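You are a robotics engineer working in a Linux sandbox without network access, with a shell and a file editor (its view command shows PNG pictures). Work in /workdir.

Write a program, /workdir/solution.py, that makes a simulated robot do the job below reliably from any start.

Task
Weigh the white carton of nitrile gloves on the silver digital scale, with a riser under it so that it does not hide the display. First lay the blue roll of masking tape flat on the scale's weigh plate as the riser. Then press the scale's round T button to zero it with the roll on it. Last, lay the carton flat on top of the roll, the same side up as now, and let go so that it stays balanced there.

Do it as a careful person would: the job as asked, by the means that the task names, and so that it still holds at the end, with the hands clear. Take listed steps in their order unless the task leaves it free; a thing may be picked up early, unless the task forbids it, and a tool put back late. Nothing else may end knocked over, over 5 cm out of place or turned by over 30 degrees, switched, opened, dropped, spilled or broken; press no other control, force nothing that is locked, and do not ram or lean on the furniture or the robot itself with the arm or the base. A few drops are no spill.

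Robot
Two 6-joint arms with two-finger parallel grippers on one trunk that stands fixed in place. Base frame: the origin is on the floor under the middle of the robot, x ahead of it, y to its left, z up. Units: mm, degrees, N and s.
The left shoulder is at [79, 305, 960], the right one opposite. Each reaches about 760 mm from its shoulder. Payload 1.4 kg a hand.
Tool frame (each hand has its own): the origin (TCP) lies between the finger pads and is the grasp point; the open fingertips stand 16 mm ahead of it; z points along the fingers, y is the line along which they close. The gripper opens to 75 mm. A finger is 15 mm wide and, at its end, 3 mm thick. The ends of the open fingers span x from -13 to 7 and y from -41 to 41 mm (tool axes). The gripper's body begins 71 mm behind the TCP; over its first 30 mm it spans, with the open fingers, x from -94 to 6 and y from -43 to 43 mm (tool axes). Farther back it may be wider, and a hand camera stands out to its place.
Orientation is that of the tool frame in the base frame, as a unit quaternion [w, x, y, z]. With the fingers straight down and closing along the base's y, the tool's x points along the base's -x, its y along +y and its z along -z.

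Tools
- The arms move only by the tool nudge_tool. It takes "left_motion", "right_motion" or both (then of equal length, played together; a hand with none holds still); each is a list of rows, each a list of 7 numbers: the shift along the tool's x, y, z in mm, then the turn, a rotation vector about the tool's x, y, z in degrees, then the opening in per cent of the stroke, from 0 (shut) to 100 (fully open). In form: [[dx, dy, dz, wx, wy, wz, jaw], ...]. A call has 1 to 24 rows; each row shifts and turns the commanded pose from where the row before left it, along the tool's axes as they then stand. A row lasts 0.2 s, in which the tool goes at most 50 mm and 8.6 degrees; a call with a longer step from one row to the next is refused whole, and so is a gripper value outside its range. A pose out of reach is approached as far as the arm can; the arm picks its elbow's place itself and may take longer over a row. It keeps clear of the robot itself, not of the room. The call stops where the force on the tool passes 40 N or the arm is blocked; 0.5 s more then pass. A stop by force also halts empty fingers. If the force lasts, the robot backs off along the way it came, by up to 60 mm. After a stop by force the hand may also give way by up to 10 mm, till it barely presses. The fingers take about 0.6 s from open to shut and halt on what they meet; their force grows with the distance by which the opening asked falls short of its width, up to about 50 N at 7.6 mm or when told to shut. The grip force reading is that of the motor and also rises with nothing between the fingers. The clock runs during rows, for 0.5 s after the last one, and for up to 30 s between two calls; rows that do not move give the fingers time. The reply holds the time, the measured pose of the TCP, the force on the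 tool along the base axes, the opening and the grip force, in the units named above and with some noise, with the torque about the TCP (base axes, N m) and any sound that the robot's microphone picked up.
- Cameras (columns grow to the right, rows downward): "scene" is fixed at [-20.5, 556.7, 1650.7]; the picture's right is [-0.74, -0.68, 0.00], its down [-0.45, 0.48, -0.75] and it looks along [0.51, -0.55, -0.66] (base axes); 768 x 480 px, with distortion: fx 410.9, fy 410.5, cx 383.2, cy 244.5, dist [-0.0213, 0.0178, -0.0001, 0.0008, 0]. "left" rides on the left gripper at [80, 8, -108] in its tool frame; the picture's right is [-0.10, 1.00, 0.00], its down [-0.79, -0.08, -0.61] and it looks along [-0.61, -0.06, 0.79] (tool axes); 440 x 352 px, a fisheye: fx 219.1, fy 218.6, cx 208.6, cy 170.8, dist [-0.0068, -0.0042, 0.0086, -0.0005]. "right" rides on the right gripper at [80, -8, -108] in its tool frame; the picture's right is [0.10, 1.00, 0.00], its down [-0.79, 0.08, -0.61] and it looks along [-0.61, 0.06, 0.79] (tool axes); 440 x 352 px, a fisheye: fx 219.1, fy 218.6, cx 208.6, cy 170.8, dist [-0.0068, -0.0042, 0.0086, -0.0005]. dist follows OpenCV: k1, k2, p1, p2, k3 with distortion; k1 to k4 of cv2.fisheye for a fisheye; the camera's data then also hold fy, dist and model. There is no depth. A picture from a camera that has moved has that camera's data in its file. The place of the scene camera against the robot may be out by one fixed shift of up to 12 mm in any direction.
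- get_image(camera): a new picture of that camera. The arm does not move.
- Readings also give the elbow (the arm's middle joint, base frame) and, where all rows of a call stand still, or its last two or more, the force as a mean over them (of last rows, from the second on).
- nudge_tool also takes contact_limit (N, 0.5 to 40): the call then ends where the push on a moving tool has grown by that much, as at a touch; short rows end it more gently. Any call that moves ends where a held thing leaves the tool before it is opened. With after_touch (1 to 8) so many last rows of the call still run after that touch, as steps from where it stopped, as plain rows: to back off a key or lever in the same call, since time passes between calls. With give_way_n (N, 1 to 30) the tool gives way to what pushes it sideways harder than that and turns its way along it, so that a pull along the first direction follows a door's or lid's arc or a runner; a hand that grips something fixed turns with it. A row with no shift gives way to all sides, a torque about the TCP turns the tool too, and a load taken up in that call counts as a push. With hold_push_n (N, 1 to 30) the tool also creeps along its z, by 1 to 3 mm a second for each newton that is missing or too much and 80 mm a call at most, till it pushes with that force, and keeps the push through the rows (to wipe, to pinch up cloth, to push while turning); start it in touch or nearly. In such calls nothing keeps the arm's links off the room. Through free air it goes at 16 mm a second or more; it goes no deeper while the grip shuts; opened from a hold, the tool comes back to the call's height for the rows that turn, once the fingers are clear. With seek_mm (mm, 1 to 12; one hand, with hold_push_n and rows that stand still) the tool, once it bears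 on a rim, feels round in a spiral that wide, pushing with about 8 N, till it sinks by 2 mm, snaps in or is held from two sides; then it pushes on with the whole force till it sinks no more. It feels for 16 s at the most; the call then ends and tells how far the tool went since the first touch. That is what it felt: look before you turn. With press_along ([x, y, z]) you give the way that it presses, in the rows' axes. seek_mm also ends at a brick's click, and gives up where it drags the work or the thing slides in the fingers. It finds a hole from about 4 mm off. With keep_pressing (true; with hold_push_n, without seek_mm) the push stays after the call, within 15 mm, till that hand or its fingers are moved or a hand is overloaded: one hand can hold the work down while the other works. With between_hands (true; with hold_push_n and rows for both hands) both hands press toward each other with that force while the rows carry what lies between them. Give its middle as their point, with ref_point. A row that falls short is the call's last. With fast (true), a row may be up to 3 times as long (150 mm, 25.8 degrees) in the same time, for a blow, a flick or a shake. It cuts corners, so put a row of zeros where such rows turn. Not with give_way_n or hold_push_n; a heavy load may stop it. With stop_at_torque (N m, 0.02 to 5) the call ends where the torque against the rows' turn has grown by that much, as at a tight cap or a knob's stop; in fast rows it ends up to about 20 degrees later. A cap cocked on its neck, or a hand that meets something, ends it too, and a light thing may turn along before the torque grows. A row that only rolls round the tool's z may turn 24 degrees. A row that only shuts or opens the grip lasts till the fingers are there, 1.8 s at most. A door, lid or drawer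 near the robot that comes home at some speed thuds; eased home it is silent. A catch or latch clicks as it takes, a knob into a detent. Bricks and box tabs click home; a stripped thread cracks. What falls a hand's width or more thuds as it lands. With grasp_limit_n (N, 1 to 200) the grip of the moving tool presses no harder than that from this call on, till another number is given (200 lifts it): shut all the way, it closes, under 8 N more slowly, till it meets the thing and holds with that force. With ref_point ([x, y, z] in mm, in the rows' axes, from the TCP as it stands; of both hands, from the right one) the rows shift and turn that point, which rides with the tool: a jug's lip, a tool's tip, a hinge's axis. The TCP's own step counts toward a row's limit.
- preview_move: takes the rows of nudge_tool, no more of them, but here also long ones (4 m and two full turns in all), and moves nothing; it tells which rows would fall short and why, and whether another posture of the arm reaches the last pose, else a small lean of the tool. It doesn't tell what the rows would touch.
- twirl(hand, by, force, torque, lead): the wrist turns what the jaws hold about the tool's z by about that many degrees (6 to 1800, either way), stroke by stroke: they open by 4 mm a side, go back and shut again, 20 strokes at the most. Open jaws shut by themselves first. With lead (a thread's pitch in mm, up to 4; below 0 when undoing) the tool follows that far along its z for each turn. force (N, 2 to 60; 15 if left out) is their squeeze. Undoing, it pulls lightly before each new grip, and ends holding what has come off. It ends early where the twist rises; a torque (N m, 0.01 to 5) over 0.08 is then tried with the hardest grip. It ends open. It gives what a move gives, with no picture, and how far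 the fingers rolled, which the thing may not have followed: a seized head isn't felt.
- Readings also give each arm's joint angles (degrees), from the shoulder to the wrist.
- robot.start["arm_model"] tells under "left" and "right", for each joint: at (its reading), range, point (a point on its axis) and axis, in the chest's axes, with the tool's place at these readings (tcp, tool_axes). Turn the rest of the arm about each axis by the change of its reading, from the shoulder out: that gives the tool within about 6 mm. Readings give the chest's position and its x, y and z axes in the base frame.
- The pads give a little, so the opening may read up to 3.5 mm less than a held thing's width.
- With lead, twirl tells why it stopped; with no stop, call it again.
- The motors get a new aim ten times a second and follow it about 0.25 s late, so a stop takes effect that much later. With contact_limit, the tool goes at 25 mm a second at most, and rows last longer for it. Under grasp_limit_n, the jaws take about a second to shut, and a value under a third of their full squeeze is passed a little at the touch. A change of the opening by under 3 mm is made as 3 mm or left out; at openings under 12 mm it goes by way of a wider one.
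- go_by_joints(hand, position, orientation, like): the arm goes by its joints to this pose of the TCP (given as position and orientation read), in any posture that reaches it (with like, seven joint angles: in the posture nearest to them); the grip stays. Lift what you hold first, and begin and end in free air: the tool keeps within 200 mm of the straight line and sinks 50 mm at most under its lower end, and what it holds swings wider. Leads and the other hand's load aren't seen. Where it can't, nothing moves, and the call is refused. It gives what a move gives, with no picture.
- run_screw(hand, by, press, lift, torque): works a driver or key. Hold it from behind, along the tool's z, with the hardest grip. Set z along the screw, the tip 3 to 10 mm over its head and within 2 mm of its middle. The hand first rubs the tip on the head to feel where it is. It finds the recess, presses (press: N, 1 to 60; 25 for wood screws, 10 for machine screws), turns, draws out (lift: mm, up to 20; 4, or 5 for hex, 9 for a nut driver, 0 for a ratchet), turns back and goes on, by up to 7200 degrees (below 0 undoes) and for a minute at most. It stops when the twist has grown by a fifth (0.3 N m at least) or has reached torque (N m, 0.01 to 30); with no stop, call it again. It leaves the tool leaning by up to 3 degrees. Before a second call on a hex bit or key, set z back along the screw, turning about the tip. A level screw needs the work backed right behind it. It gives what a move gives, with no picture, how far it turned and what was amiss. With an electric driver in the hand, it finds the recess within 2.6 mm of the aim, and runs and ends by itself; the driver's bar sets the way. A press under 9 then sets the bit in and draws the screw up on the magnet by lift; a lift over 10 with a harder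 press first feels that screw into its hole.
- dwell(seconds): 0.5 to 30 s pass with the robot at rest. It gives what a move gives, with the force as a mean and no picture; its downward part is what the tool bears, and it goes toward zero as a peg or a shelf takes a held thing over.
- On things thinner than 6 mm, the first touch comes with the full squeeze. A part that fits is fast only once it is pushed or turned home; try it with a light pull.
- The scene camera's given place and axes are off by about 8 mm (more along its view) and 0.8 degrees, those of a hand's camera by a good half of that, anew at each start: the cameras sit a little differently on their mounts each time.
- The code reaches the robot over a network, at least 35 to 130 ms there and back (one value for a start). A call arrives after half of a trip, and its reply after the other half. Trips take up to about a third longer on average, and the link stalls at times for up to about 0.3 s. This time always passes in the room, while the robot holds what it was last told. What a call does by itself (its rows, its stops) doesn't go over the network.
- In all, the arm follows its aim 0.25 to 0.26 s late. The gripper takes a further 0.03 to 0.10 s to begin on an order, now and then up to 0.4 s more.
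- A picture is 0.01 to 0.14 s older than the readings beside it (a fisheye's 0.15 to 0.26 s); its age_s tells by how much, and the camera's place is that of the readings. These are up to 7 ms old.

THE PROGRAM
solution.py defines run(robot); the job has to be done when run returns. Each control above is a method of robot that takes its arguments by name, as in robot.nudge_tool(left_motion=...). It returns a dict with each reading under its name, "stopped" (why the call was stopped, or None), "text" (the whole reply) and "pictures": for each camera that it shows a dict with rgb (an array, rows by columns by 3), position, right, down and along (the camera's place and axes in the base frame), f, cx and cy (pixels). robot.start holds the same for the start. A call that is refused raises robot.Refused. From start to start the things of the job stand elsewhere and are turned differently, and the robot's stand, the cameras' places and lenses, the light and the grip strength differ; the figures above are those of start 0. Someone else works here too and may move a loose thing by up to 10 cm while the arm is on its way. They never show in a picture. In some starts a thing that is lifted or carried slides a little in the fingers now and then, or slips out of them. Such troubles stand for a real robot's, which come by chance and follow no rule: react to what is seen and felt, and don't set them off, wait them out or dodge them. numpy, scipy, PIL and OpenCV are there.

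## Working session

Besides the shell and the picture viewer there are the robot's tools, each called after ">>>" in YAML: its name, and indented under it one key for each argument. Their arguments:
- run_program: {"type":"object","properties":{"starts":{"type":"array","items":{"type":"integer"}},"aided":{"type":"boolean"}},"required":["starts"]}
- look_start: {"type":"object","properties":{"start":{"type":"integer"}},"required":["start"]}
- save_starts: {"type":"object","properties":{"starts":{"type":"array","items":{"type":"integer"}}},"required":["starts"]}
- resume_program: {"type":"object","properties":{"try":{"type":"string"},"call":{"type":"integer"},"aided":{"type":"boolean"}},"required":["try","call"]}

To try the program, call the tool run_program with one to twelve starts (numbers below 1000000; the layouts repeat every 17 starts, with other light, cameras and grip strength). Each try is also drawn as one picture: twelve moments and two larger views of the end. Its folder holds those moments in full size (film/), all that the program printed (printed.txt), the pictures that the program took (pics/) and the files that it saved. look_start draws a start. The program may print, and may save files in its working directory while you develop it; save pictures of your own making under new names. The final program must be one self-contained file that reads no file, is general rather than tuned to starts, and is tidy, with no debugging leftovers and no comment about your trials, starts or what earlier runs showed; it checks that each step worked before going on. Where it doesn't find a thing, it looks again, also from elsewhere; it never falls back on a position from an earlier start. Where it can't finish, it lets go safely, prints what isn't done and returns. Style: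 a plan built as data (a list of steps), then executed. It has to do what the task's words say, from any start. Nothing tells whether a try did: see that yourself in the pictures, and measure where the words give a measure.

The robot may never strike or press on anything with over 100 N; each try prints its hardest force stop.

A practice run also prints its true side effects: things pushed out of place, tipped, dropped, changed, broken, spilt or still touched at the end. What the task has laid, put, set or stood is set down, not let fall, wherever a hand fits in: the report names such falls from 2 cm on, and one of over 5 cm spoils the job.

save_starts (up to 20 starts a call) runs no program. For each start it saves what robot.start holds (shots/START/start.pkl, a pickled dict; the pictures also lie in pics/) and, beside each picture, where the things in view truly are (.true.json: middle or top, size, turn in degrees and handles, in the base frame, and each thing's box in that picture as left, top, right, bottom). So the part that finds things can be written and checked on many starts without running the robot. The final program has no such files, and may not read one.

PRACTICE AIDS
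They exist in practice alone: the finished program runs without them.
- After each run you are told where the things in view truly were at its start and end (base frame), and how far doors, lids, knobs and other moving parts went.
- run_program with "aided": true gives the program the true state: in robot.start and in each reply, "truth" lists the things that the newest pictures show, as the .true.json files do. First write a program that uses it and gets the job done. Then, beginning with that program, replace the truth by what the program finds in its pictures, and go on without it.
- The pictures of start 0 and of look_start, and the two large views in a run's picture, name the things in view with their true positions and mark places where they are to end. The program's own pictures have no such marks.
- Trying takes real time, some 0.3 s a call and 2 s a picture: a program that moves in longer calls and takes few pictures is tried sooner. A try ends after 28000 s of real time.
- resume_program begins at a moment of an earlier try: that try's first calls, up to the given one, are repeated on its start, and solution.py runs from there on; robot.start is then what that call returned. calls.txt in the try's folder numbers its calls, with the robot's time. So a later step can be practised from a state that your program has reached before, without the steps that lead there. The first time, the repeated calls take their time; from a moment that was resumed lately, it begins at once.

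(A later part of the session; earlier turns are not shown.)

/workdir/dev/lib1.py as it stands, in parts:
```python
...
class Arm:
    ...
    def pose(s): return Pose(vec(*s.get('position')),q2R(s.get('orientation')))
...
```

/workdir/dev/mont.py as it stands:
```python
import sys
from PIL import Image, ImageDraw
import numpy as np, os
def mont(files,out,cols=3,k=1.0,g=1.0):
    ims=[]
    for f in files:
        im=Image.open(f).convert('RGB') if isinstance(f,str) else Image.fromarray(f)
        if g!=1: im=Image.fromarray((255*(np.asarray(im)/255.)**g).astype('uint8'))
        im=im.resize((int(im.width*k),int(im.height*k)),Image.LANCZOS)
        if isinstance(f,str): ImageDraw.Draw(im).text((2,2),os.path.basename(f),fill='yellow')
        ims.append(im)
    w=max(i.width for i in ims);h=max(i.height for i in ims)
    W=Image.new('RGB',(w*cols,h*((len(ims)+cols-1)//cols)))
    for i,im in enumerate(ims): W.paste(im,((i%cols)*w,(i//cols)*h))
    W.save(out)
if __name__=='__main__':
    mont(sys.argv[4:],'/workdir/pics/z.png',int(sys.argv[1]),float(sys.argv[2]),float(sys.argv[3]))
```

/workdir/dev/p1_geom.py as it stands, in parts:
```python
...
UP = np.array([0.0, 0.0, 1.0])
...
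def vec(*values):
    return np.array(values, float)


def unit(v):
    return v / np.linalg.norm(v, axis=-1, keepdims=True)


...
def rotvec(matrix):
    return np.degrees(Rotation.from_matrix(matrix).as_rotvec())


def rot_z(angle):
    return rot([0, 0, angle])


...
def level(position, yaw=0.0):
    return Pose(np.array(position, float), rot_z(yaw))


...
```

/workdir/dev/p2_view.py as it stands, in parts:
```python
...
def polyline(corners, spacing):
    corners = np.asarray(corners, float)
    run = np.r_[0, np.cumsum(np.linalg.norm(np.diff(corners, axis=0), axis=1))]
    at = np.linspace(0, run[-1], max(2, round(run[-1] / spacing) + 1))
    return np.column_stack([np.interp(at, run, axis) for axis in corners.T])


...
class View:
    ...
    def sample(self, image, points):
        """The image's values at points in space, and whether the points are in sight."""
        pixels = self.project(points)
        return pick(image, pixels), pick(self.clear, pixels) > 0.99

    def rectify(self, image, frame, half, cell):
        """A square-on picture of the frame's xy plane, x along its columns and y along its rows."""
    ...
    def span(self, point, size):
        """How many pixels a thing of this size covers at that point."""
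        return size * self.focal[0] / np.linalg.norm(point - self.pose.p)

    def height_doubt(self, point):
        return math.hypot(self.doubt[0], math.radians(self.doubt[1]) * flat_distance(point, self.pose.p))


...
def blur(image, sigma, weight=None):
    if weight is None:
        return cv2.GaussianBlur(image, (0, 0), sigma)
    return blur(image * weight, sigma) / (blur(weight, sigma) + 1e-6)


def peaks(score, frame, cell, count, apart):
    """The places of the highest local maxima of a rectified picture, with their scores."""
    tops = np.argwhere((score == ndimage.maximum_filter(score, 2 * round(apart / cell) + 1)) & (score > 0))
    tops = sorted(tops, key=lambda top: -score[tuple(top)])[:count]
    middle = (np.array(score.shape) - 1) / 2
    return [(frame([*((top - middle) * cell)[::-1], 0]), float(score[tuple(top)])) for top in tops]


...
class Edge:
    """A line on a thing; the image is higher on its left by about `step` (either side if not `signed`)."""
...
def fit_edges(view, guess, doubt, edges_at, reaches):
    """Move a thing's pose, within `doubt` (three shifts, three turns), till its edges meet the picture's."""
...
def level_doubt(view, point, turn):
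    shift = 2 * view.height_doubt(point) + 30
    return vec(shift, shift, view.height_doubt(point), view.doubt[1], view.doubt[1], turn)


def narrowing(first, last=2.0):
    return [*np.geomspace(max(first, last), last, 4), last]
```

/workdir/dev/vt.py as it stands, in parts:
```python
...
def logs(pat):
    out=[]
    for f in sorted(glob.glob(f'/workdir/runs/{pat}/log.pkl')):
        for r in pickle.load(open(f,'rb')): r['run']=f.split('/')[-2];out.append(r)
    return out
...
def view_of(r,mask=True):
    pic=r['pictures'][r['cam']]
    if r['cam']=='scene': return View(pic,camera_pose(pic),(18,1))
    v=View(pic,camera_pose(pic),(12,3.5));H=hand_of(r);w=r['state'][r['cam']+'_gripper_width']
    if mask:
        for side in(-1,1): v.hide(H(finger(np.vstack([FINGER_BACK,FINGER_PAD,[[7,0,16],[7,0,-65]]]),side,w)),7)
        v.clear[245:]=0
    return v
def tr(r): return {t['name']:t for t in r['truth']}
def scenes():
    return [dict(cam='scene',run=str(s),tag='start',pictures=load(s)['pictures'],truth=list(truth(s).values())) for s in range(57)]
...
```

View /workdir/pics/z.png

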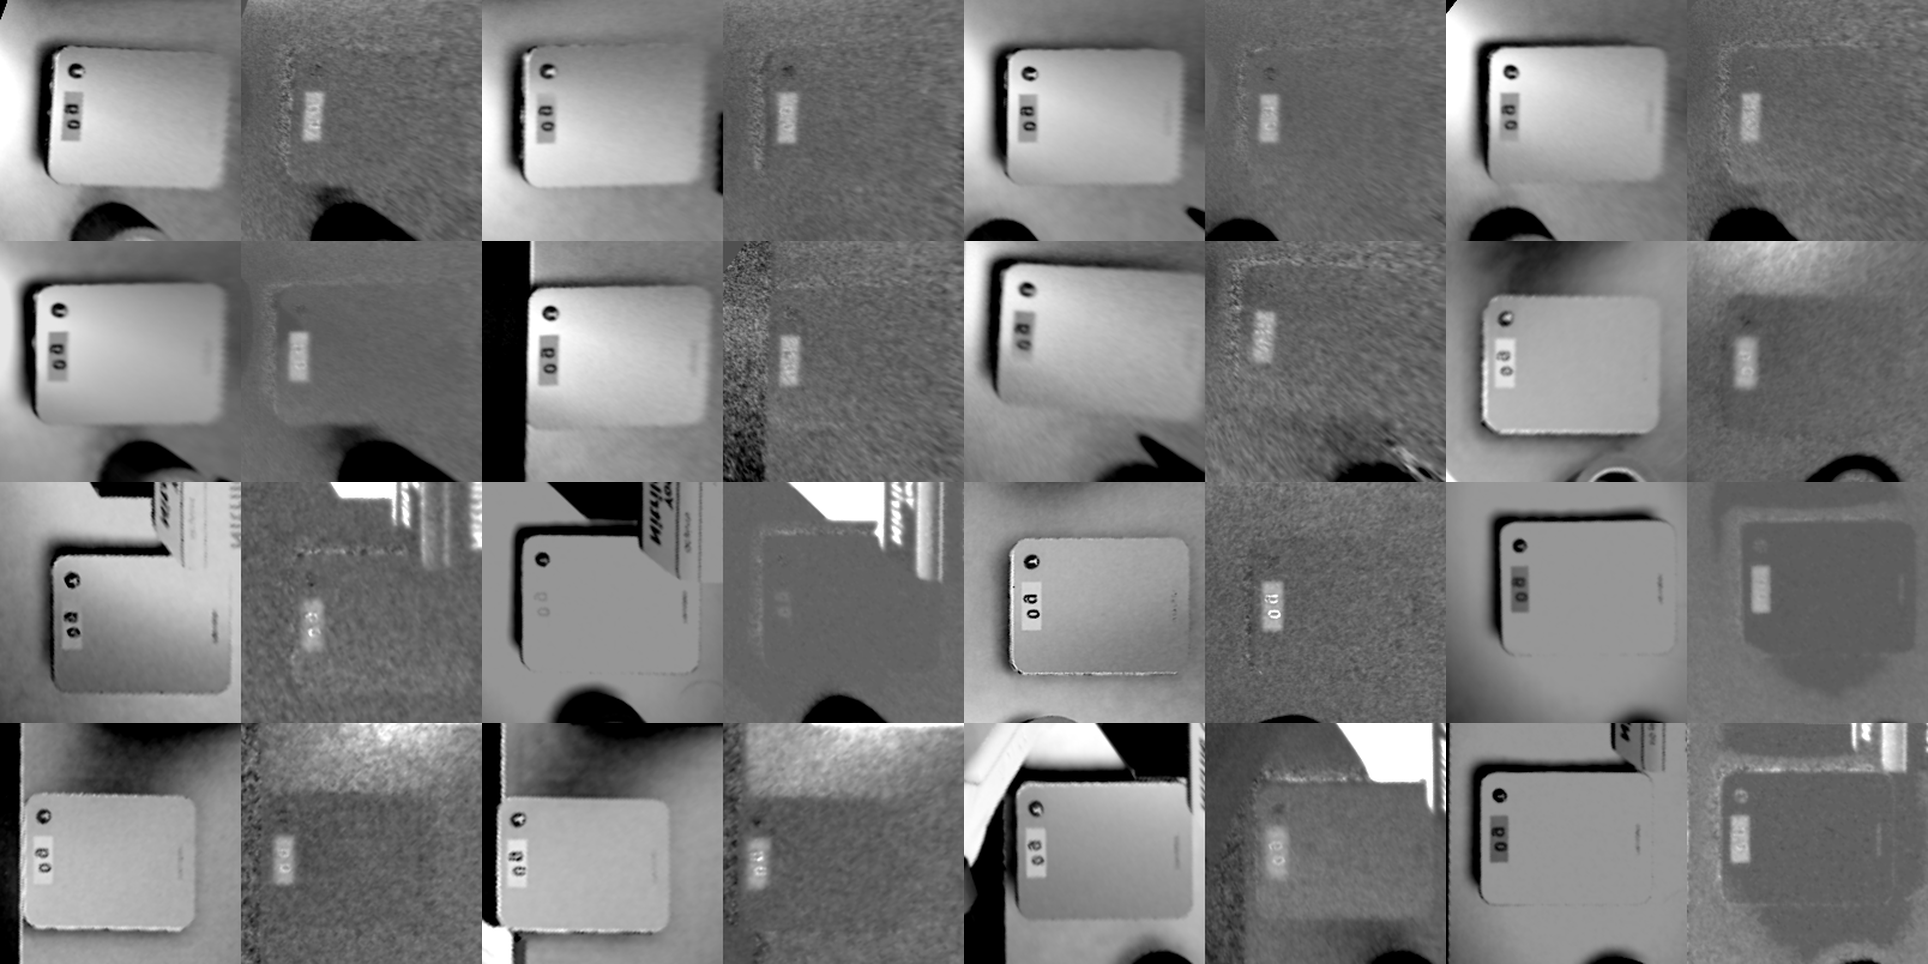

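```bash
cd /workdir/dev; cat > p4_scale.py <<'EOF'


# ---------------------------------------------------------------- finding and reading the scale

def oblong(middle, half, spacing, corner=0.0):
    """The four sides of a rectangle without their corners, anticlockwise from the near one."""
    corners = np.array([[-1, 1, 0], [-1, -1, 0], [1, -1, 0], [1, 1, 0], [-1, 1, 0]]) * [*half, 0] + middle
    return [polyline([a + corner * unit(b - a), b - corner * unit(b - a)], spacing)
            for a, b in zip(corners, corners[1:])]


def scale_edges(view, pose):
    sides = oblong(SCALE_MIDDLE, SCALE_HALF, 7, SCALE_CORNER)
    edges = [Edge(view.light, side, 0.08, signed=False) for side in sides]
    edges += [Edge(view.green, side, 0.012) for side in oblong(DISPLAY, DISPLAY_HALF, 3, 2)]
    return edges + [Edge(view.light, arc(BUTTON, BUTTON_RADIUS, 0, 345, 24)[::-1], 0.2)]


def scale_likeness(view, button, yaws, sizes):
    """For each yaw and size, how much the surroundings of a dark spot look like the scale's face."""
    turns = np.array([size * rot_z(yaw) for yaw, size in zip(yaws, sizes)])

    def values(image, points):
        found, seen = view.sample(image, button + (points - BUTTON) @ turns.transpose(0, 2, 1))
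        return np.ma.array(found, mask=~seen)

    def outline(half, spacing):
        return np.vstack(oblong(SCALE_MIDDLE, half, spacing))

    def mean(array):
        return array.mean(axis=1).filled(0)

    window = np.vstack(oblong(DISPLAY, DISPLAY_HALF - 4, 4))
    frame = np.vstack(oblong(DISPLAY, DISPLAY_HALF + 5, 4))
    green = np.clip((mean(values(view.green, window)) - mean(values(view.green, frame))) / 0.02, -1, 1)
    rough = mean(np.minimum(np.abs(np.diff(values(view.light, frame))) / 0.1, 1))
    sides = np.vstack(oblong(SCALE_MIDDLE, SCALE_HALF, 8, SCALE_CORNER))
    outward = np.sign(sides - SCALE_MIDDLE) * (np.abs(sides - SCALE_MIDDLE) > [*(SCALE_HALF - 1), 1])
    rim = mean(np.minimum(np.abs(values(view.light, sides - 6 * outward) - values(view.light, sides + 6 * outward))
                          / 0.15, 1))
    strip = polyline([[-80, -70, 0], [-80, 70, 0]], 5)
    rough += mean(np.minimum(np.abs(np.diff(values(view.light, strip))) / 0.1, 1))
    return green + 1.5 * rim - 1.5 * rough


def find_scale(view, centre, half):
    """The scale with its button within `half` of where a plate at the centre would have it, or None."""
    cell = 2.0
    frame = level(centre + BUTTON)
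    light, seen = view.rectify(view.light, frame, vec(*half) + 20, cell)
    soft = blur(light, 1.2, seen)
    around = np.min([np.roll(soft, np.round(p[:2]).astype(int), (0, 1))
                     for p in arc(0 * UP, 15 / cell, 0, 330, 12)], axis=0)
    darkness = (around - blur(light, 2.5, seen)) * cv2.erode(seen, np.ones((11, 11)))
    yaws, sizes = (a.ravel() for a in np.meshgrid(np.arange(-45, 46, 3), np.arange(0.85, 1.16, 0.05)))
    guesses = []
    for button, dark in peaks(darkness, frame, cell, 25, 12):
        likeness = scale_likeness(view, button, yaws, sizes) + min(dark / 0.25, 1)
        best = np.argmax(likeness)
        button = view.pose.p + (button - view.pose.p) / sizes[best]
        guesses.append((likeness[best], level(button - rot_z(yaws[best]) @ BUTTON, yaws[best])))
    likeness, guess = max(guesses, key=lambda g: g[0], default=(0, None))
    DEBUG[:] = sorted([round(g[0], 2) for g in guesses])[::-1][:3]
    if likeness < 1.2:
        return None
    found = fit_edges(view, guess, level_doubt(view, guess.p, 6), scale_edges, narrowing(view.span(guess.p, 8)))
    return found if found.quality > 0.3 else None
DEBUG=[]
EOF
cat > v4.py <<'EOF'
from vt import *
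E=[]
t0=time.time()
for r in scenes():
    v=view_of(r);s=find_scale(v,vec(620,0,PLATE),(220,400));T=tr(r)
    if s is None: print(r['run'],'none',DEBUG);continue
    e=s.pose.p-vec(*T['digital scale pan']['top']);E.append([*e,s.pose.yaw,s.quality,*(DEBUG+[0])[:2]])
E=np.array(E);print(E.mean(0).round(2),E.std(0).round(2),E.min(0).round(2),E.max(0).round(2),time.time()-t0,sep='\n')
for r in logs('00[34]*'):
    if r['cam']=='scene' or r['tag']=='carton':continue
    v=view_of(r);s=find_scale(v,vec(620,0,PLATE),(220,400));T=tr(r)
    if 'digital scale pan' not in T or s is None: print(r['run'],r['tag'],r['cam'],'-----' if s is None else 'FALSE?', 'digital scale tare button' in T,np.array(DEBUG));continue
    print(r['run'],r['tag'],r['cam'],(s.pose.p-vec(*T['digital scale pan']['top'])).round(1),rotvec(s.pose.R).round(1),'q %.2f'%s.quality,np.sqrt(np.diag(s.covariance))[2:].round(1),np.array(DEBUG))
EOF
timeout 300 python3 v4.py
```

```text
42 none [np.float64(1.68), np.float64(1.67), np.float64(1.4)]
[ 0.4   3.74 -3.12  0.04  0.84  2.71  1.47]
[17.08 17.31 25.85  0.67  0.12  0.35  0.19]
[ -38.97  -36.1  -109.96   -2.22    0.41    1.83    1.01]
[64.98 55.52 49.65  1.37  1.    3.3   1.83]
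45.38575100898743
003_start2 ready left ----- True [1.59 1.29 1.01]
003_start2 ready right [-23.2  11.5 -28.4] [0.4 2.8 5.2] q 0.70 [2.2 0.5 0.3 0.5] [2.4  1.19 1.11]
003_start2 ring left ----- True [1.09 1.08 1.04]
003_start2 ring left [144.8 130.1   6.7] [  3.2   1.6 -13.5] q 0.38 [1.6 0.6 0.2 1.8] [1.28 1.2  1.19]
003_start2 scale left ----- True [1.02 0.82 0.82]
003_start2 scale left [ 37.3 -41.8  12.8] [-0.2 -0.9 15.2] q 0.31 [0.5 0.3 0.5 0.7] [1.24 1.18 1.14]
003_start2 button right [  8.2   2.8 -19.6] [-2.9  0.5  2.9] q 0.85 [0.9 0.3 0.2 0.2] [2.84 0.72 0.64]
003_start2 button right [  7.8   0.2 -14.5] [-2.7  0.7  2.6] q 0.80 [0.4 0.2 0.2 0.2] [2.64 1.12 0.7 ]
004_start14 ready left ----- True [1.38 1.06 1.  ]
004_start14 ready right [18.7 -0.5 16.5] [ 2.2 -2.7 -1.6] q 0.88 [1.5 0.5 0.4 0.4] [2.55 1.22 1.17]
004_start14 ring left ----- True [1.15 1.1  1.1 ]
004_start14 ring left [112.5 199.9   4.4] [ 1.7  4.6 14.8] q 0.45 [1.3 0.3 0.3 1.1] [1.44 1.07 0.95]
004_start14 scale left ----- True [0.86 0.85 0.69]
004_start14 scale left ----- True [0.88 0.78 0.74]
004_start14 button right [14.4 10.7  8.4] [ 3.4 -2.1 -0.9] q 0.73 [0.9 0.4 0.3 0.3] [2.36 1.38 1.25]
004_start14 button right [ 6.4 -1.4  9.8] [ 3.2 -1.8 -1.6] q 0.57 [0.4 0.2 0.2 0.3] [1.99 1.4  0.82]
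004_start16 ready left [ 16.4 -12.9  26.1] [-0.8 -3.6 -2. ] q 0.86 [2.7 0.6 0.4 0.7] [1.94 1.79 1.16]
004_start16 ready right [18.4 -0.8 32.2] [ 2.  -2.9 -1.2] q 0.75 [3.2 0.6 0.5 0.8] [1.42 1.36 1.31]
004_start16 ring left [-122.6  158.3    0.2] [-3.6 -3.1 -5.9] q 0.34 [0.6 0.4 0.3 0.4] [1.35 1.28 1.24]
004_start16 ring left ----- True [1.92 1.2  1.05]
004_start16 scale left [ 13.8 -11.9  17.5] [-2.2 -2.7 -1.4] q 0.82 [0.4 0.3 0.2 0.2] [2.36 1.12 0.93]
004_start16 scale left [13.8 -8.6 13.4] [-1.5 -2.7 -1.6] q 0.78 [0.3 0.2 0.2 0.2] [2.09 0.66 0.56]
004_start16 button right [13.2 17.4 23.6] [ 3.9 -1.8 -0.1] q 0.87 [0.8 0.3 0.2 0.3] [2.44 1.44 0.89]
004_start16 button right ----- True [1.13 1.   0.75]
004_start3 ready left [ 5.3 -7.  21.1] [-1.2 -2.6  0.2] q 0.74 [2.2 0.6 0.5 0.6] [1.9  1.76 1.08]
004_start3 ready right [-171.6 -258.9   31.6] [ 2.2 -2.4 -6.1] q 0.42 [1.5 0.4 0.4 0.4] [1.68 1.49 1.46]
004_start3 ring left ----- True [1.16 1.11 0.81]
004_start3 ring left [-30.  171.3  -4.6] [ 4.1  4.9 29. ] q 0.31 [0.9 0.3 0.2 0.4] [1.82 0.77 0.62]
004_start3 scale left [  4.6 -13.9   9.3] [-2.7 -1.9 -0.1] q 0.80 [0.3 0.3 0.2 0.2] [1.65 0.77 0.74]
004_start3 scale left ----- True [0.52 0.49 0.4 ]
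004_start3 button right [ 7.8 13.3 21.5] [ 1.6 -3.1 -0.4] q 0.83 [0.9 0.3 0.2 0.3] [2.37 1.22 0.99]
004_start3 button right [-6.1 -8.5 21.1] [ 0.5 -1.7 -2.9] q 0.61 [0.3 0.2 0.1 0.3] [1.72 1.02 0.77]
004_start4 ready left ----- True [1.18 1.1  0.99]
004_start4 ready right [19.5 -9.6 -7.2] [-2.6 -2.7 -0.2] q 0.63 [2.1 0.4 0.4 0.5] [1.88 1.55 1.46]
004_start4 ring left [ 202.4 -245.7    5.7] [-6.8 -5.9 21.2] q 0.51 [0.8 0.4 0.5 1. ] [1.28 1.2  1.19]
004_start4 ring left ----- True [1.16 1.15 1.09]
004_start4 scale left [0.6 0.6 7.2] [ 0.5 -1.9 -1.3] q 0.83 [0.4 0.3 0.2 0.2] [1.59 1.21 1.03]
004_start4 scale left ----- True [1.05 0.99 0.93]
004_start4 button right [20.6 11.  19.8] [ 0.8 -3.6 -1.2] q 0.86 [0.9 0.3 0.2 0.2] [2.65 1.05 0.89]
004_start4 button right [13.1  6.5 17. ] [-0.1 -5.2 -2. ] q 0.72 [0.4 0.2 0.2 0.2] [2.39 0.88 0.77]
004_start6 ready left [ 19.7  21.3 -27.6] [-3.8  4.4  7.2] q 0.82 [2.1 0.5 0.3 0.5] [1.56 1.4  1.35]
004_start6 ready right [ 8.7  1.4 12.1] [ 2.2 -1.3 -0.1] q 0.70 [2.4 0.4 0.4 0.7] [1.43 1.06 0.99]
004_start6 ring left ----- True [0.54 0.37 0.27]
004_start6 ring left ----- True [ 0.31 -0.49]
004_start6 scale left [  4.   -1.9 -15.5] [-2.7  3.8  7.7] q 0.84 [0.4 0.3 0.2 0.2] [1.82 1.26 1.05]
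004_start6 scale left ----- True [1.38 1.1  0.9 ]
004_start6 button right [ 3.2  5.1 -6.6] [ 2.1  0.8 -0.6] q 0.83 [0.9 0.3 0.2 0.2] [2.55 0.98 0.86]
004_start6 button right [ 6.3 -0.6 -4.6] [ 2.6  0.6 -0.3] q 0.78 [0.4 0.2 0.1 0.2] [2.34 1.29 1.15]
004_start8 ready left ----- True [1.08 1.04 0.87]
004_start8 ready right [  4.8 -10.9   0.7] [-3.1 -0.7  2.2] q 0.48 [2.5 0.5 0.5 0.6] [1.65 1.22 1.08]
004_start8 ring left ----- True [1.11 1.09 0.85]
004_start8 ring left ----- True [1.82 1.15 0.81]
004_start8 scale left [ 1.7 -4.6  3. ] [-1.1  0.2  1.1] q 0.79 [0.4 0.2 0.2 0.2] [2.31 1.3  1.27]
004_start8 scale left ----- True [1.11 0.91 0.88]
004_start8 button right [ 2.8 29.3 35.3] [ 0.1 -1.4 -1.4] q 0.58 [1.3 0.5 0.4 0.4] [2.35 1.09 1.04]
004_start8 button right [-2.5 17.4 20.3] [ 1.7 -1.   1.8] q 0.48 [0.6 0.3 0.3 0.4] [1.5  0.66 0.56]
```

```bash
cd /workdir/dev; cat > p4_scale.py <<'EOF'


# ---------------------------------------------------------------- finding and reading the scale

def oblong(middle, half, spacing, corner=0.0):
    """The four sides of a rectangle without their corners, anticlockwise from the near one."""
    corners = np.array([[-1, 1, 0], [-1, -1, 0], [1, -1, 0], [1, 1, 0], [-1, 1, 0]]) * [*half, 0] + middle
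    return [polyline([a + corner * unit(b - a), b - corner * unit(b - a)], spacing)
            for a, b in zip(corners, corners[1:])]


SCALE_SIDES = oblong(SCALE_MIDDLE, SCALE_HALF, 7, SCALE_CORNER)
SCALE_RIM = [np.vstack(SCALE_SIDES) + np.repeat([[-d, 0, 0], [0, -d, 0], [d, 0, 0], [0, d, 0]],
                                                [len(side) for side in SCALE_SIDES], axis=0) for d in (-6, 6)]
SCALE_BARE = polyline([[-104, -72, 0], [-80, -72, 0], [-80, 45, 0], [-108, 45, 0], [-108, 68, 0]], 8)
DISPLAY_WINDOW = np.vstack(oblong(DISPLAY, DISPLAY_HALF - 4, 4))
DISPLAY_FRAME = np.vstack([polyline([side[0], side[-1]], np.ptp(side, axis=0).max() / 5)
                           for side in oblong(DISPLAY, DISPLAY_HALF + 6, 1, 6)])
DISPLAY_DIGITS = polyline([DISPLAY - [0, 24, 0], DISPLAY + [0, 24, 0]], 1.5)


def scale_edges(view, pose):
    edges = [Edge(view.light, side, 0.08, signed=False) for side in SCALE_SIDES]
    edges += [Edge(view.green, side, 0.012) for side in oblong(DISPLAY, DISPLAY_HALF, 3, 2)]
    return edges + [Edge(view.light, arc(BUTTON, BUTTON_RADIUS, 0, 345, 24)[::-1], 0.2)]


def scale_likeness(view, button, turns):
    """For each turn about the button, how much the picture looks like the scale's face, from 0 to 1."""
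    def values(image, points):
        found, seen = view.sample(image, button + (points - BUTTON) @ turns.transpose(0, 2, 1))
        return np.ma.array(found, mask=~seen)

    def cue(amount, full):
        return np.clip(np.ma.filled(amount, 0) / full, 0, 1)

    dark = values(view.light, arc(BUTTON, 15, 0, 315, 8)).min(axis=1) - values(
        view.light, arc(BUTTON, 6, 0, 315, 8)).mean(axis=1)
    frame = values(view.green, DISPLAY_FRAME).reshape(len(turns), 4, -1).mean(axis=2)
    green = values(view.green, DISPLAY_WINDOW).mean(axis=1) - frame.max(axis=1)
    line = values(view.light, DISPLAY_DIGITS)
    digits = np.minimum(line[:, :14].max(axis=1), line[:, -14:].max(axis=1)) - line[:, 8:-8].min(axis=1)
    inside, outside = (values(view.light, points) for points in SCALE_RIM)
    rim = np.minimum(np.abs(inside - outside), 0.15).sum(axis=1) / np.maximum(outside.count(axis=1), 50)
    rough = np.minimum(np.abs(np.diff(values(view.light, SCALE_BARE))), 0.15).filled(0.06).mean(axis=1)
    face = (cue(green, 0.015) + 0.5 * cue(digits, 0.15) + cue(rim, 0.13)) / 2.5
    return cue(dark, 0.2) * face * cue(0.1 - rough, 0.075)


def find_scale(view, centre, half):
    """The scale with its plate within `half` of the centre, or None."""
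    cell = 2.0
    frame = level(centre + BUTTON)
    light, seen = view.rectify(view.light, frame, vec(*half) + 20, cell)
    soft = blur(light, 1.2, seen)
    around = np.min([np.roll(soft, np.round(p[:2]).astype(int), (0, 1))
                     for p in arc(0 * UP, 16 / cell, 0, 330, 12)], axis=0)
    darkness = (around - blur(light, 2.5, seen)) * cv2.erode(seen, np.ones((11, 11)))
    guesses = []
    for button, _ in peaks(darkness, frame, cell, 20, 12):
        spread = min(0.22, view.height_doubt(button) / abs(view.pose.p[2] - PLATE))
        tries = [(yaw, 1 + spread * k) for yaw in range(-45, 46, 3) for k in (0, -0.6, 0.6, -1.2, 1.2)]
        likeness = scale_likeness(view, button, np.array([size * rot_z(yaw) for yaw, size in tries]))
        yaw, size = tries[np.argmax(likeness)]
        button = view.pose.p + (button - view.pose.p) / size
        guesses.append((likeness.max(), level(button - rot_z(yaw) @ BUTTON, yaw)))
    best = None
    for likeness, guess in sorted(guesses, key=lambda g: -g[0])[:3]:
        if likeness > 0.1:
            found = fit_edges(view, guess, level_doubt(view, guess.p, 6), scale_edges,
                              narrowing(view.span(guess.p + BUTTON, 7)))
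            found.quality *= scale_likeness(view, found.pose(BUTTON), found.pose.R[None])[0]
            DEBUG.append((round(float(likeness),2),round(float(found.quality),2)))
            if found.quality > (best.quality if best else 0.2):
                best = found
    return best
DEBUG=[]
EOF
cat > v4.py <<'EOF'
from vt import *
E=[]
t0=time.time()
for r in scenes():
    DEBUG.clear()
    v=view_of(r);s=find_scale(v,vec(620,0,PLATE),(220,400));T=tr(r)
    if s is None or len(DEBUG)>1 or s.quality<.45: print(r['run'],s is not None,DEBUG)
    if s is None: continue
    e=s.pose.p-vec(*T['digital scale pan']['top']);E.append([*e,s.pose.yaw,s.quality])
E=np.array(E);print(E.mean(0).round(2),E.std(0).round(2),E.min(0).round(2),E.max(0).round(2),time.time()-t0,sep='\n')
for r in logs('00[34]*'):
    if r['cam']=='scene' or r['tag']=='carton':continue
    DEBUG.clear()
    v=view_of(r);s=find_scale(v,vec(620,0,PLATE),(220,400));T=tr(r)
    if 'digital scale pan' not in T or s is None:
        if DEBUG or r['tag']=='button': print(r['run'],r['tag'],r['cam'],'-----' if s is None else 'FALSE?',DEBUG)
        continue
    print(r['run'],r['tag'],r['cam'],(s.pose.p-vec(*T['digital scale pan']['top'])).round(1),rotvec(s.pose.R).round(1),DEBUG)
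EOF
timeout 300 python3 v4.py
```

```text
0 True [(1.0, 0.92), (0.36, 0.0), (0.32, 0.06)]
1 True [(0.91, 0.82), (0.4, 0.09), (0.36, 0.12)]
2 True [(0.45, 0.17), (0.43, 0.22), (0.26, 0.0)]
3 True [(0.98, 0.77), (0.43, 0.0), (0.35, 0.06)]
4 True [(0.86, 0.66), (0.4, 0.15), (0.35, 0.02)]
5 True [(1.0, 0.87), (0.36, 0.11), (0.34, 0.07)]
6 True [(1.0, 0.9), (0.27, 0.03), (0.26, 0.09)]
7 True [(1.0, 0.8), (0.41, 0.11), (0.35, 0.07)]
8 True [(0.86, 0.64), (0.35, 0.0), (0.31, 0.15)]
9 True [(0.8, 0.57), (0.39, 0.08), (0.32, 0.0)]
10 True [(0.95, 0.68), (0.47, 0.18), (0.36, 0.0)]
11 True [(0.95, 0.83), (0.25, 0.07), (0.22, 0.04)]
12 True [(0.81, 0.68), (0.53, 0.11), (0.49, 0.08)]
13 True [(0.97, 0.85), (0.37, 0.0), (0.37, 0.09)]
14 True [(0.85, 0.79), (0.32, 0.09), (0.31, 0.0)]
15 True [(1.0, 0.97), (0.36, 0.1), (0.31, 0.05)]
16 True [(0.99, 0.91), (0.41, 0.0), (0.38, 0.06)]
17 True [(0.88, 0.9), (0.44, 0.15), (0.4, 0.17)]
18 True [(1.0, 0.95), (0.38, 0.03), (0.32, 0.09)]
19 True [(0.93, 0.63), (0.58, 0.12), (0.37, 0.0)]
20 True [(1.0, 1.0), (0.33, 0.03), (0.33, 0.03)]
21 True [(0.89, 0.78), (0.39, 0.14), (0.37, 0.06)]
22 True [(1.0, 0.86), (0.38, 0.11), (0.33, 0.07)]
23 True [(0.88, 0.7), (0.3, 0.0), (0.28, 0.11)]
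24 True [(0.96, 0.89), (0.36, 0.03), (0.31, 0.0)]
25 True [(0.98, 0.9), (0.48, 0.24), (0.45, 0.19)]
26 True [(1.0, 0.95), (0.45, 0.18), (0.34, 0.0)]
27 True [(1.0, 0.95), (0.61, 0.21), (0.38, 0.12)]
28 True [(1.0, 0.96), (0.45, 0.1), (0.38, 0.05)]
29 True [(0.83, 0.67), (0.36, 0.1), (0.35, 0.01)]
30 True [(0.98, 0.71), (0.3, 0.07), (0.25, 0.0)]
31 True [(0.9, 0.78), (0.34, 0.07), (0.3, 0.0)]
32 True [(0.99, 0.95), (0.34, 0.03), (0.28, 0.03)]
33 True [(0.96, 0.87), (0.35, 0.03), (0.29, 0.02)]
34 True [(0.96, 0.79), (0.59, 0.17), (0.4, 0.04)]
35 True [(1.0, 0.88), (0.33, 0.01), (0.32, 0.08)]
36 True [(0.49, 0.23), (0.41, 0.0), (0.32, 0.0)]
37 True [(1.0, 0.88), (0.5, 0.0), (0.44, 0.03)]
38 True [(0.67, 0.44), (0.42, 0.07), (0.37, 0.06)]
39 True [(1.0, 0.86), (0.37, 0.05), (0.36, 0.08)]
40 True [(0.54, 0.36), (0.44, 0.14), (0.29, 0.0)]
41 True [(0.94, 0.53), (0.35, 0.0), (0.33, 0.13)]
42 False [(0.34, 0.04), (0.32, 0.0), (0.32, 0.01)]
43 True [(0.57, 0.38), (0.42, 0.0), (0.35, 0.02)]
44 True [(1.0, 0.95), (0.66, 0.0), (0.5, 0.16)]
45 True [(0.99, 0.89), (0.33, 0.06), (0.33, 0.08)]
46 True [(0.9, 0.68), (0.33, 0.0), (0.29, 0.0)]
47 True [(1.0, 0.88), (0.3, 0.02), (0.22, 0.03)]
48 True [(0.96, 0.85), (0.34, 0.0), (0.3, 0.0)]
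49 True [(0.84, 0.69), (0.31, 0.01), (0.29, 0.0)]
50 True [(0.65, 0.48), (0.29, 0.05), (0.28, 0.08)]
51 True [(0.93, 0.86), (0.35, 0.05), (0.34, 0.0)]
52 True [(0.72, 0.69), (0.39, 0.0), (0.34, 0.06)]
53 True [(0.91, 0.78), (0.37, 0.05), (0.34, 0.0)]
54 True [(1.0, 0.99), (0.47, 0.13), (0.39, 0.04)]
55 True [(0.96, 0.79), (0.48, 0.0), (0.43, 0.09)]
56 True [(1.0, 0.78), (0.3, 0.05), (0.28, 0.08)]
[-1.33  2.64  0.13  0.07  0.77]
[12.53 14.13 12.79  0.66  0.18]
[-29.29 -30.95 -22.34  -2.03   0.22]
[22.66 22.39 42.19  1.32  1.  ]
33.94040846824646
003_start2 ready left ----- [(0.3, 0.03), (0.26, 0.0), (0.1, 0.01)]
003_start2 ready right [-28.2  -5.8 -11.5] [-1.6 -2.6  0.9] [(0.88, 0.61), (0.3, 0.0), (0.27, 0.05)]
003_start2 ring left ----- [(0.13, 0.0), (0.12, 0.01), (0.11, 0.0)]
003_start2 ring left ----- [(0.18, 0.0), (0.15, 0.04), (0.12, 0.01)]
003_start2 scale left ----- [(0.25, 0.0), (0.19, 0.02), (0.16, 0.02)]
003_start2 scale left ----- [(0.38, 0.06), (0.25, 0.0), (0.1, 0.01)]
003_start2 button right [  8.2   2.8 -19.6] [-2.9  0.5  2.9] [(0.96, 0.82), (0.37, 0.0), (0.22, 0.0)]
003_start2 button right [  7.5   0.2 -14.4] [-2.6  0.7  2.7] [(0.83, 0.7), (0.31, 0.06), (0.27, 0.0)]
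004_start14 ready left ----- [(0.46, 0.0), (0.26, 0.0), (0.18, 0.0)]
004_start14 ready right [18.7 -0.6 16.5] [ 2.1 -2.7 -1.6] [(0.87, 0.8), (0.3, 0.05), (0.3, 0.09)]
004_start14 ring left ----- [(0.22, 0.02), (0.21, 0.0), (0.16, 0.02)]
004_start14 ring left ----- [(0.28, 0.0), (0.21, 0.0), (0.18, 0.0)]
004_start14 scale left ----- [(0.19, 0.0), (0.17, 0.0), (0.14, 0.01)]
004_start14 scale left ----- [(0.13, 0.0), (0.12, 0.03)]
004_start14 button right [14.4 10.7  8.4] [ 3.4 -2.1 -0.9] [(0.87, 0.69), (0.43, 0.16), (0.33, 0.1)]
004_start14 button right [ 6.3 -1.6  9.8] [ 3.2 -1.8 -1.6] [(0.48, 0.44), (0.35, 0.07), (0.31, 0.02)]
004_start16 ready left [ 16.7 -13.3  25.9] [-0.8 -3.6 -2.1] [(0.45, 0.22), (0.4, 0.04), (0.36, 0.1)]
004_start16 ready right [20.8  2.5 31.2] [ 2.2 -3.  -0.5] [(0.54, 0.51), (0.34, 0.11), (0.32, 0.06)]
004_start16 ring left ----- [(0.28, 0.0), (0.21, 0.04), (0.17, 0.08)]
004_start16 ring left ----- [(0.26, 0.08), (0.25, 0.0), (0.14, 0.02)]
004_start16 scale left [ 13.8 -11.9  17.5] [-2.2 -2.7 -1.4] [(0.83, 0.74), (0.29, 0.05), (0.22, 0.04)]
004_start16 scale left ----- [(0.54, 0.0), (0.25, 0.03), (0.2, 0.04)]
004_start16 button right [13.2 17.4 23.6] [ 3.9 -1.8 -0.1] [(0.65, 0.86), (0.42, 0.17), (0.37, 0.06)]
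004_start16 button right ----- [(0.37, 0.02), (0.32, 0.04), (0.3, 0.06)]
004_start3 ready left [ 5.5 -7.2 20.9] [-1.2 -2.6  0.2] [(0.53, 0.25), (0.35, 0.07), (0.14, 0.02)]
004_start3 ready right ----- [(0.67, 0.13), (0.37, 0.14), (0.12, 0.05)]
004_start3 ring left ----- [(0.11, 0.0)]
004_start3 ring left ----- [(0.27, 0.06), (0.16, 0.0), (0.13, 0.0)]
004_start3 scale left [  4.5 -13.9   9.3] [-2.7 -1.9 -0.1] [(0.39, 0.4), (0.17, 0.01), (0.16, 0.01)]
004_start3 button right [ 7.8 13.3 21.5] [ 1.6 -3.1 -0.4] [(0.83, 0.8), (0.3, 0.04), (0.28, 0.01)]
004_start3 button right [ 1.5  4.4 21.2] [ 0.8 -4.9 -1.2] [(0.76, 0.62), (0.32, 0.1), (0.13, 0.04)]
004_start4 ready right [19.9 -9.3 -7.4] [-2.6 -2.7 -0.2] [(0.76, 0.43), (0.34, 0.04), (0.21, 0.0)]
004_start4 ring left ----- [(0.22, 0.0), (0.19, 0.02), (0.15, 0.0)]
004_start4 ring left ----- [(0.23, 0.09), (0.17, 0.02), (0.16, 0.07)]
004_start4 scale left ----- [(0.31, 0.08), (0.25, 0.0), (0.19, 0.01)]
004_start4 scale left ----- [(0.16, 0.01)]
004_start4 button right [20.6 11.  19.8] [ 0.8 -3.6 -1.2] [(0.93, 0.86), (0.42, 0.03), (0.36, 0.07)]
004_start4 button right [13.1  6.5 17. ] [-0.1 -5.2 -2. ] [(0.88, 0.7), (0.34, 0.0), (0.29, 0.02)]
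004_start6 ready left [ 19.8  21.3 -27.7] [-3.8  4.4  7.2] [(0.37, 0.07), (0.35, 0.35), (0.33, 0.04)]
004_start6 ready right [ 8.   0.9 12.3] [ 2.2 -1.2  0.1] [(0.46, 0.36), (0.33, 0.04), (0.32, 0.05)]
004_start6 ring left ----- [(0.24, 0.08)]
004_start6 scale left ----- [(0.26, 0.04), (0.21, 0.0), (0.13, 0.01)]
004_start6 scale left ----- [(0.31, 0.08), (0.17, 0.01), (0.12, 0.0)]
004_start6 button right [ 3.1  5.1 -6.5] [ 2.1  0.8 -0.6] [(0.83, 0.78), (0.43, 0.0), (0.36, 0.1)]
004_start6 button right [ 6.3 -0.6 -4.6] [ 2.6  0.6 -0.3] [(0.76, 0.72), (0.3, 0.21), (0.24, 0.03)]
004_start8 ready left ----- [(0.28, 0.06), (0.21, 0.0), (0.15, 0.06)]
004_start8 ready right [  2.3 -16.7   3.8] [-3.5 -0.8  1.5] [(0.76, 0.39), (0.3, 0.0), (0.29, 0.06)]
004_start8 ring left ----- [(0.17, 0.03), (0.15, 0.01), (0.15, 0.02)]
004_start8 ring left ----- [(0.21, 0.03), (0.2, 0.0), (0.14, 0.0)]
004_start8 scale left ----- [(0.31, 0.0), (0.2, 0.0), (0.14, 0.0)]
004_start8 scale left ----- [(0.21, 0.04), (0.14, 0.01), (0.12, 0.01)]
004_start8 button right [12.4 42.1 36.2] [ 2.1 -6.1  2.1] [(0.65, 0.75), (0.33, 0.0), (0.24, 0.01)]
004_start8 button right [ 6.6 26.  26.1] [ 2.  -7.   2.3] [(0.6, 0.5), (0.38, 0.0), (0.14, 0.0)]
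```

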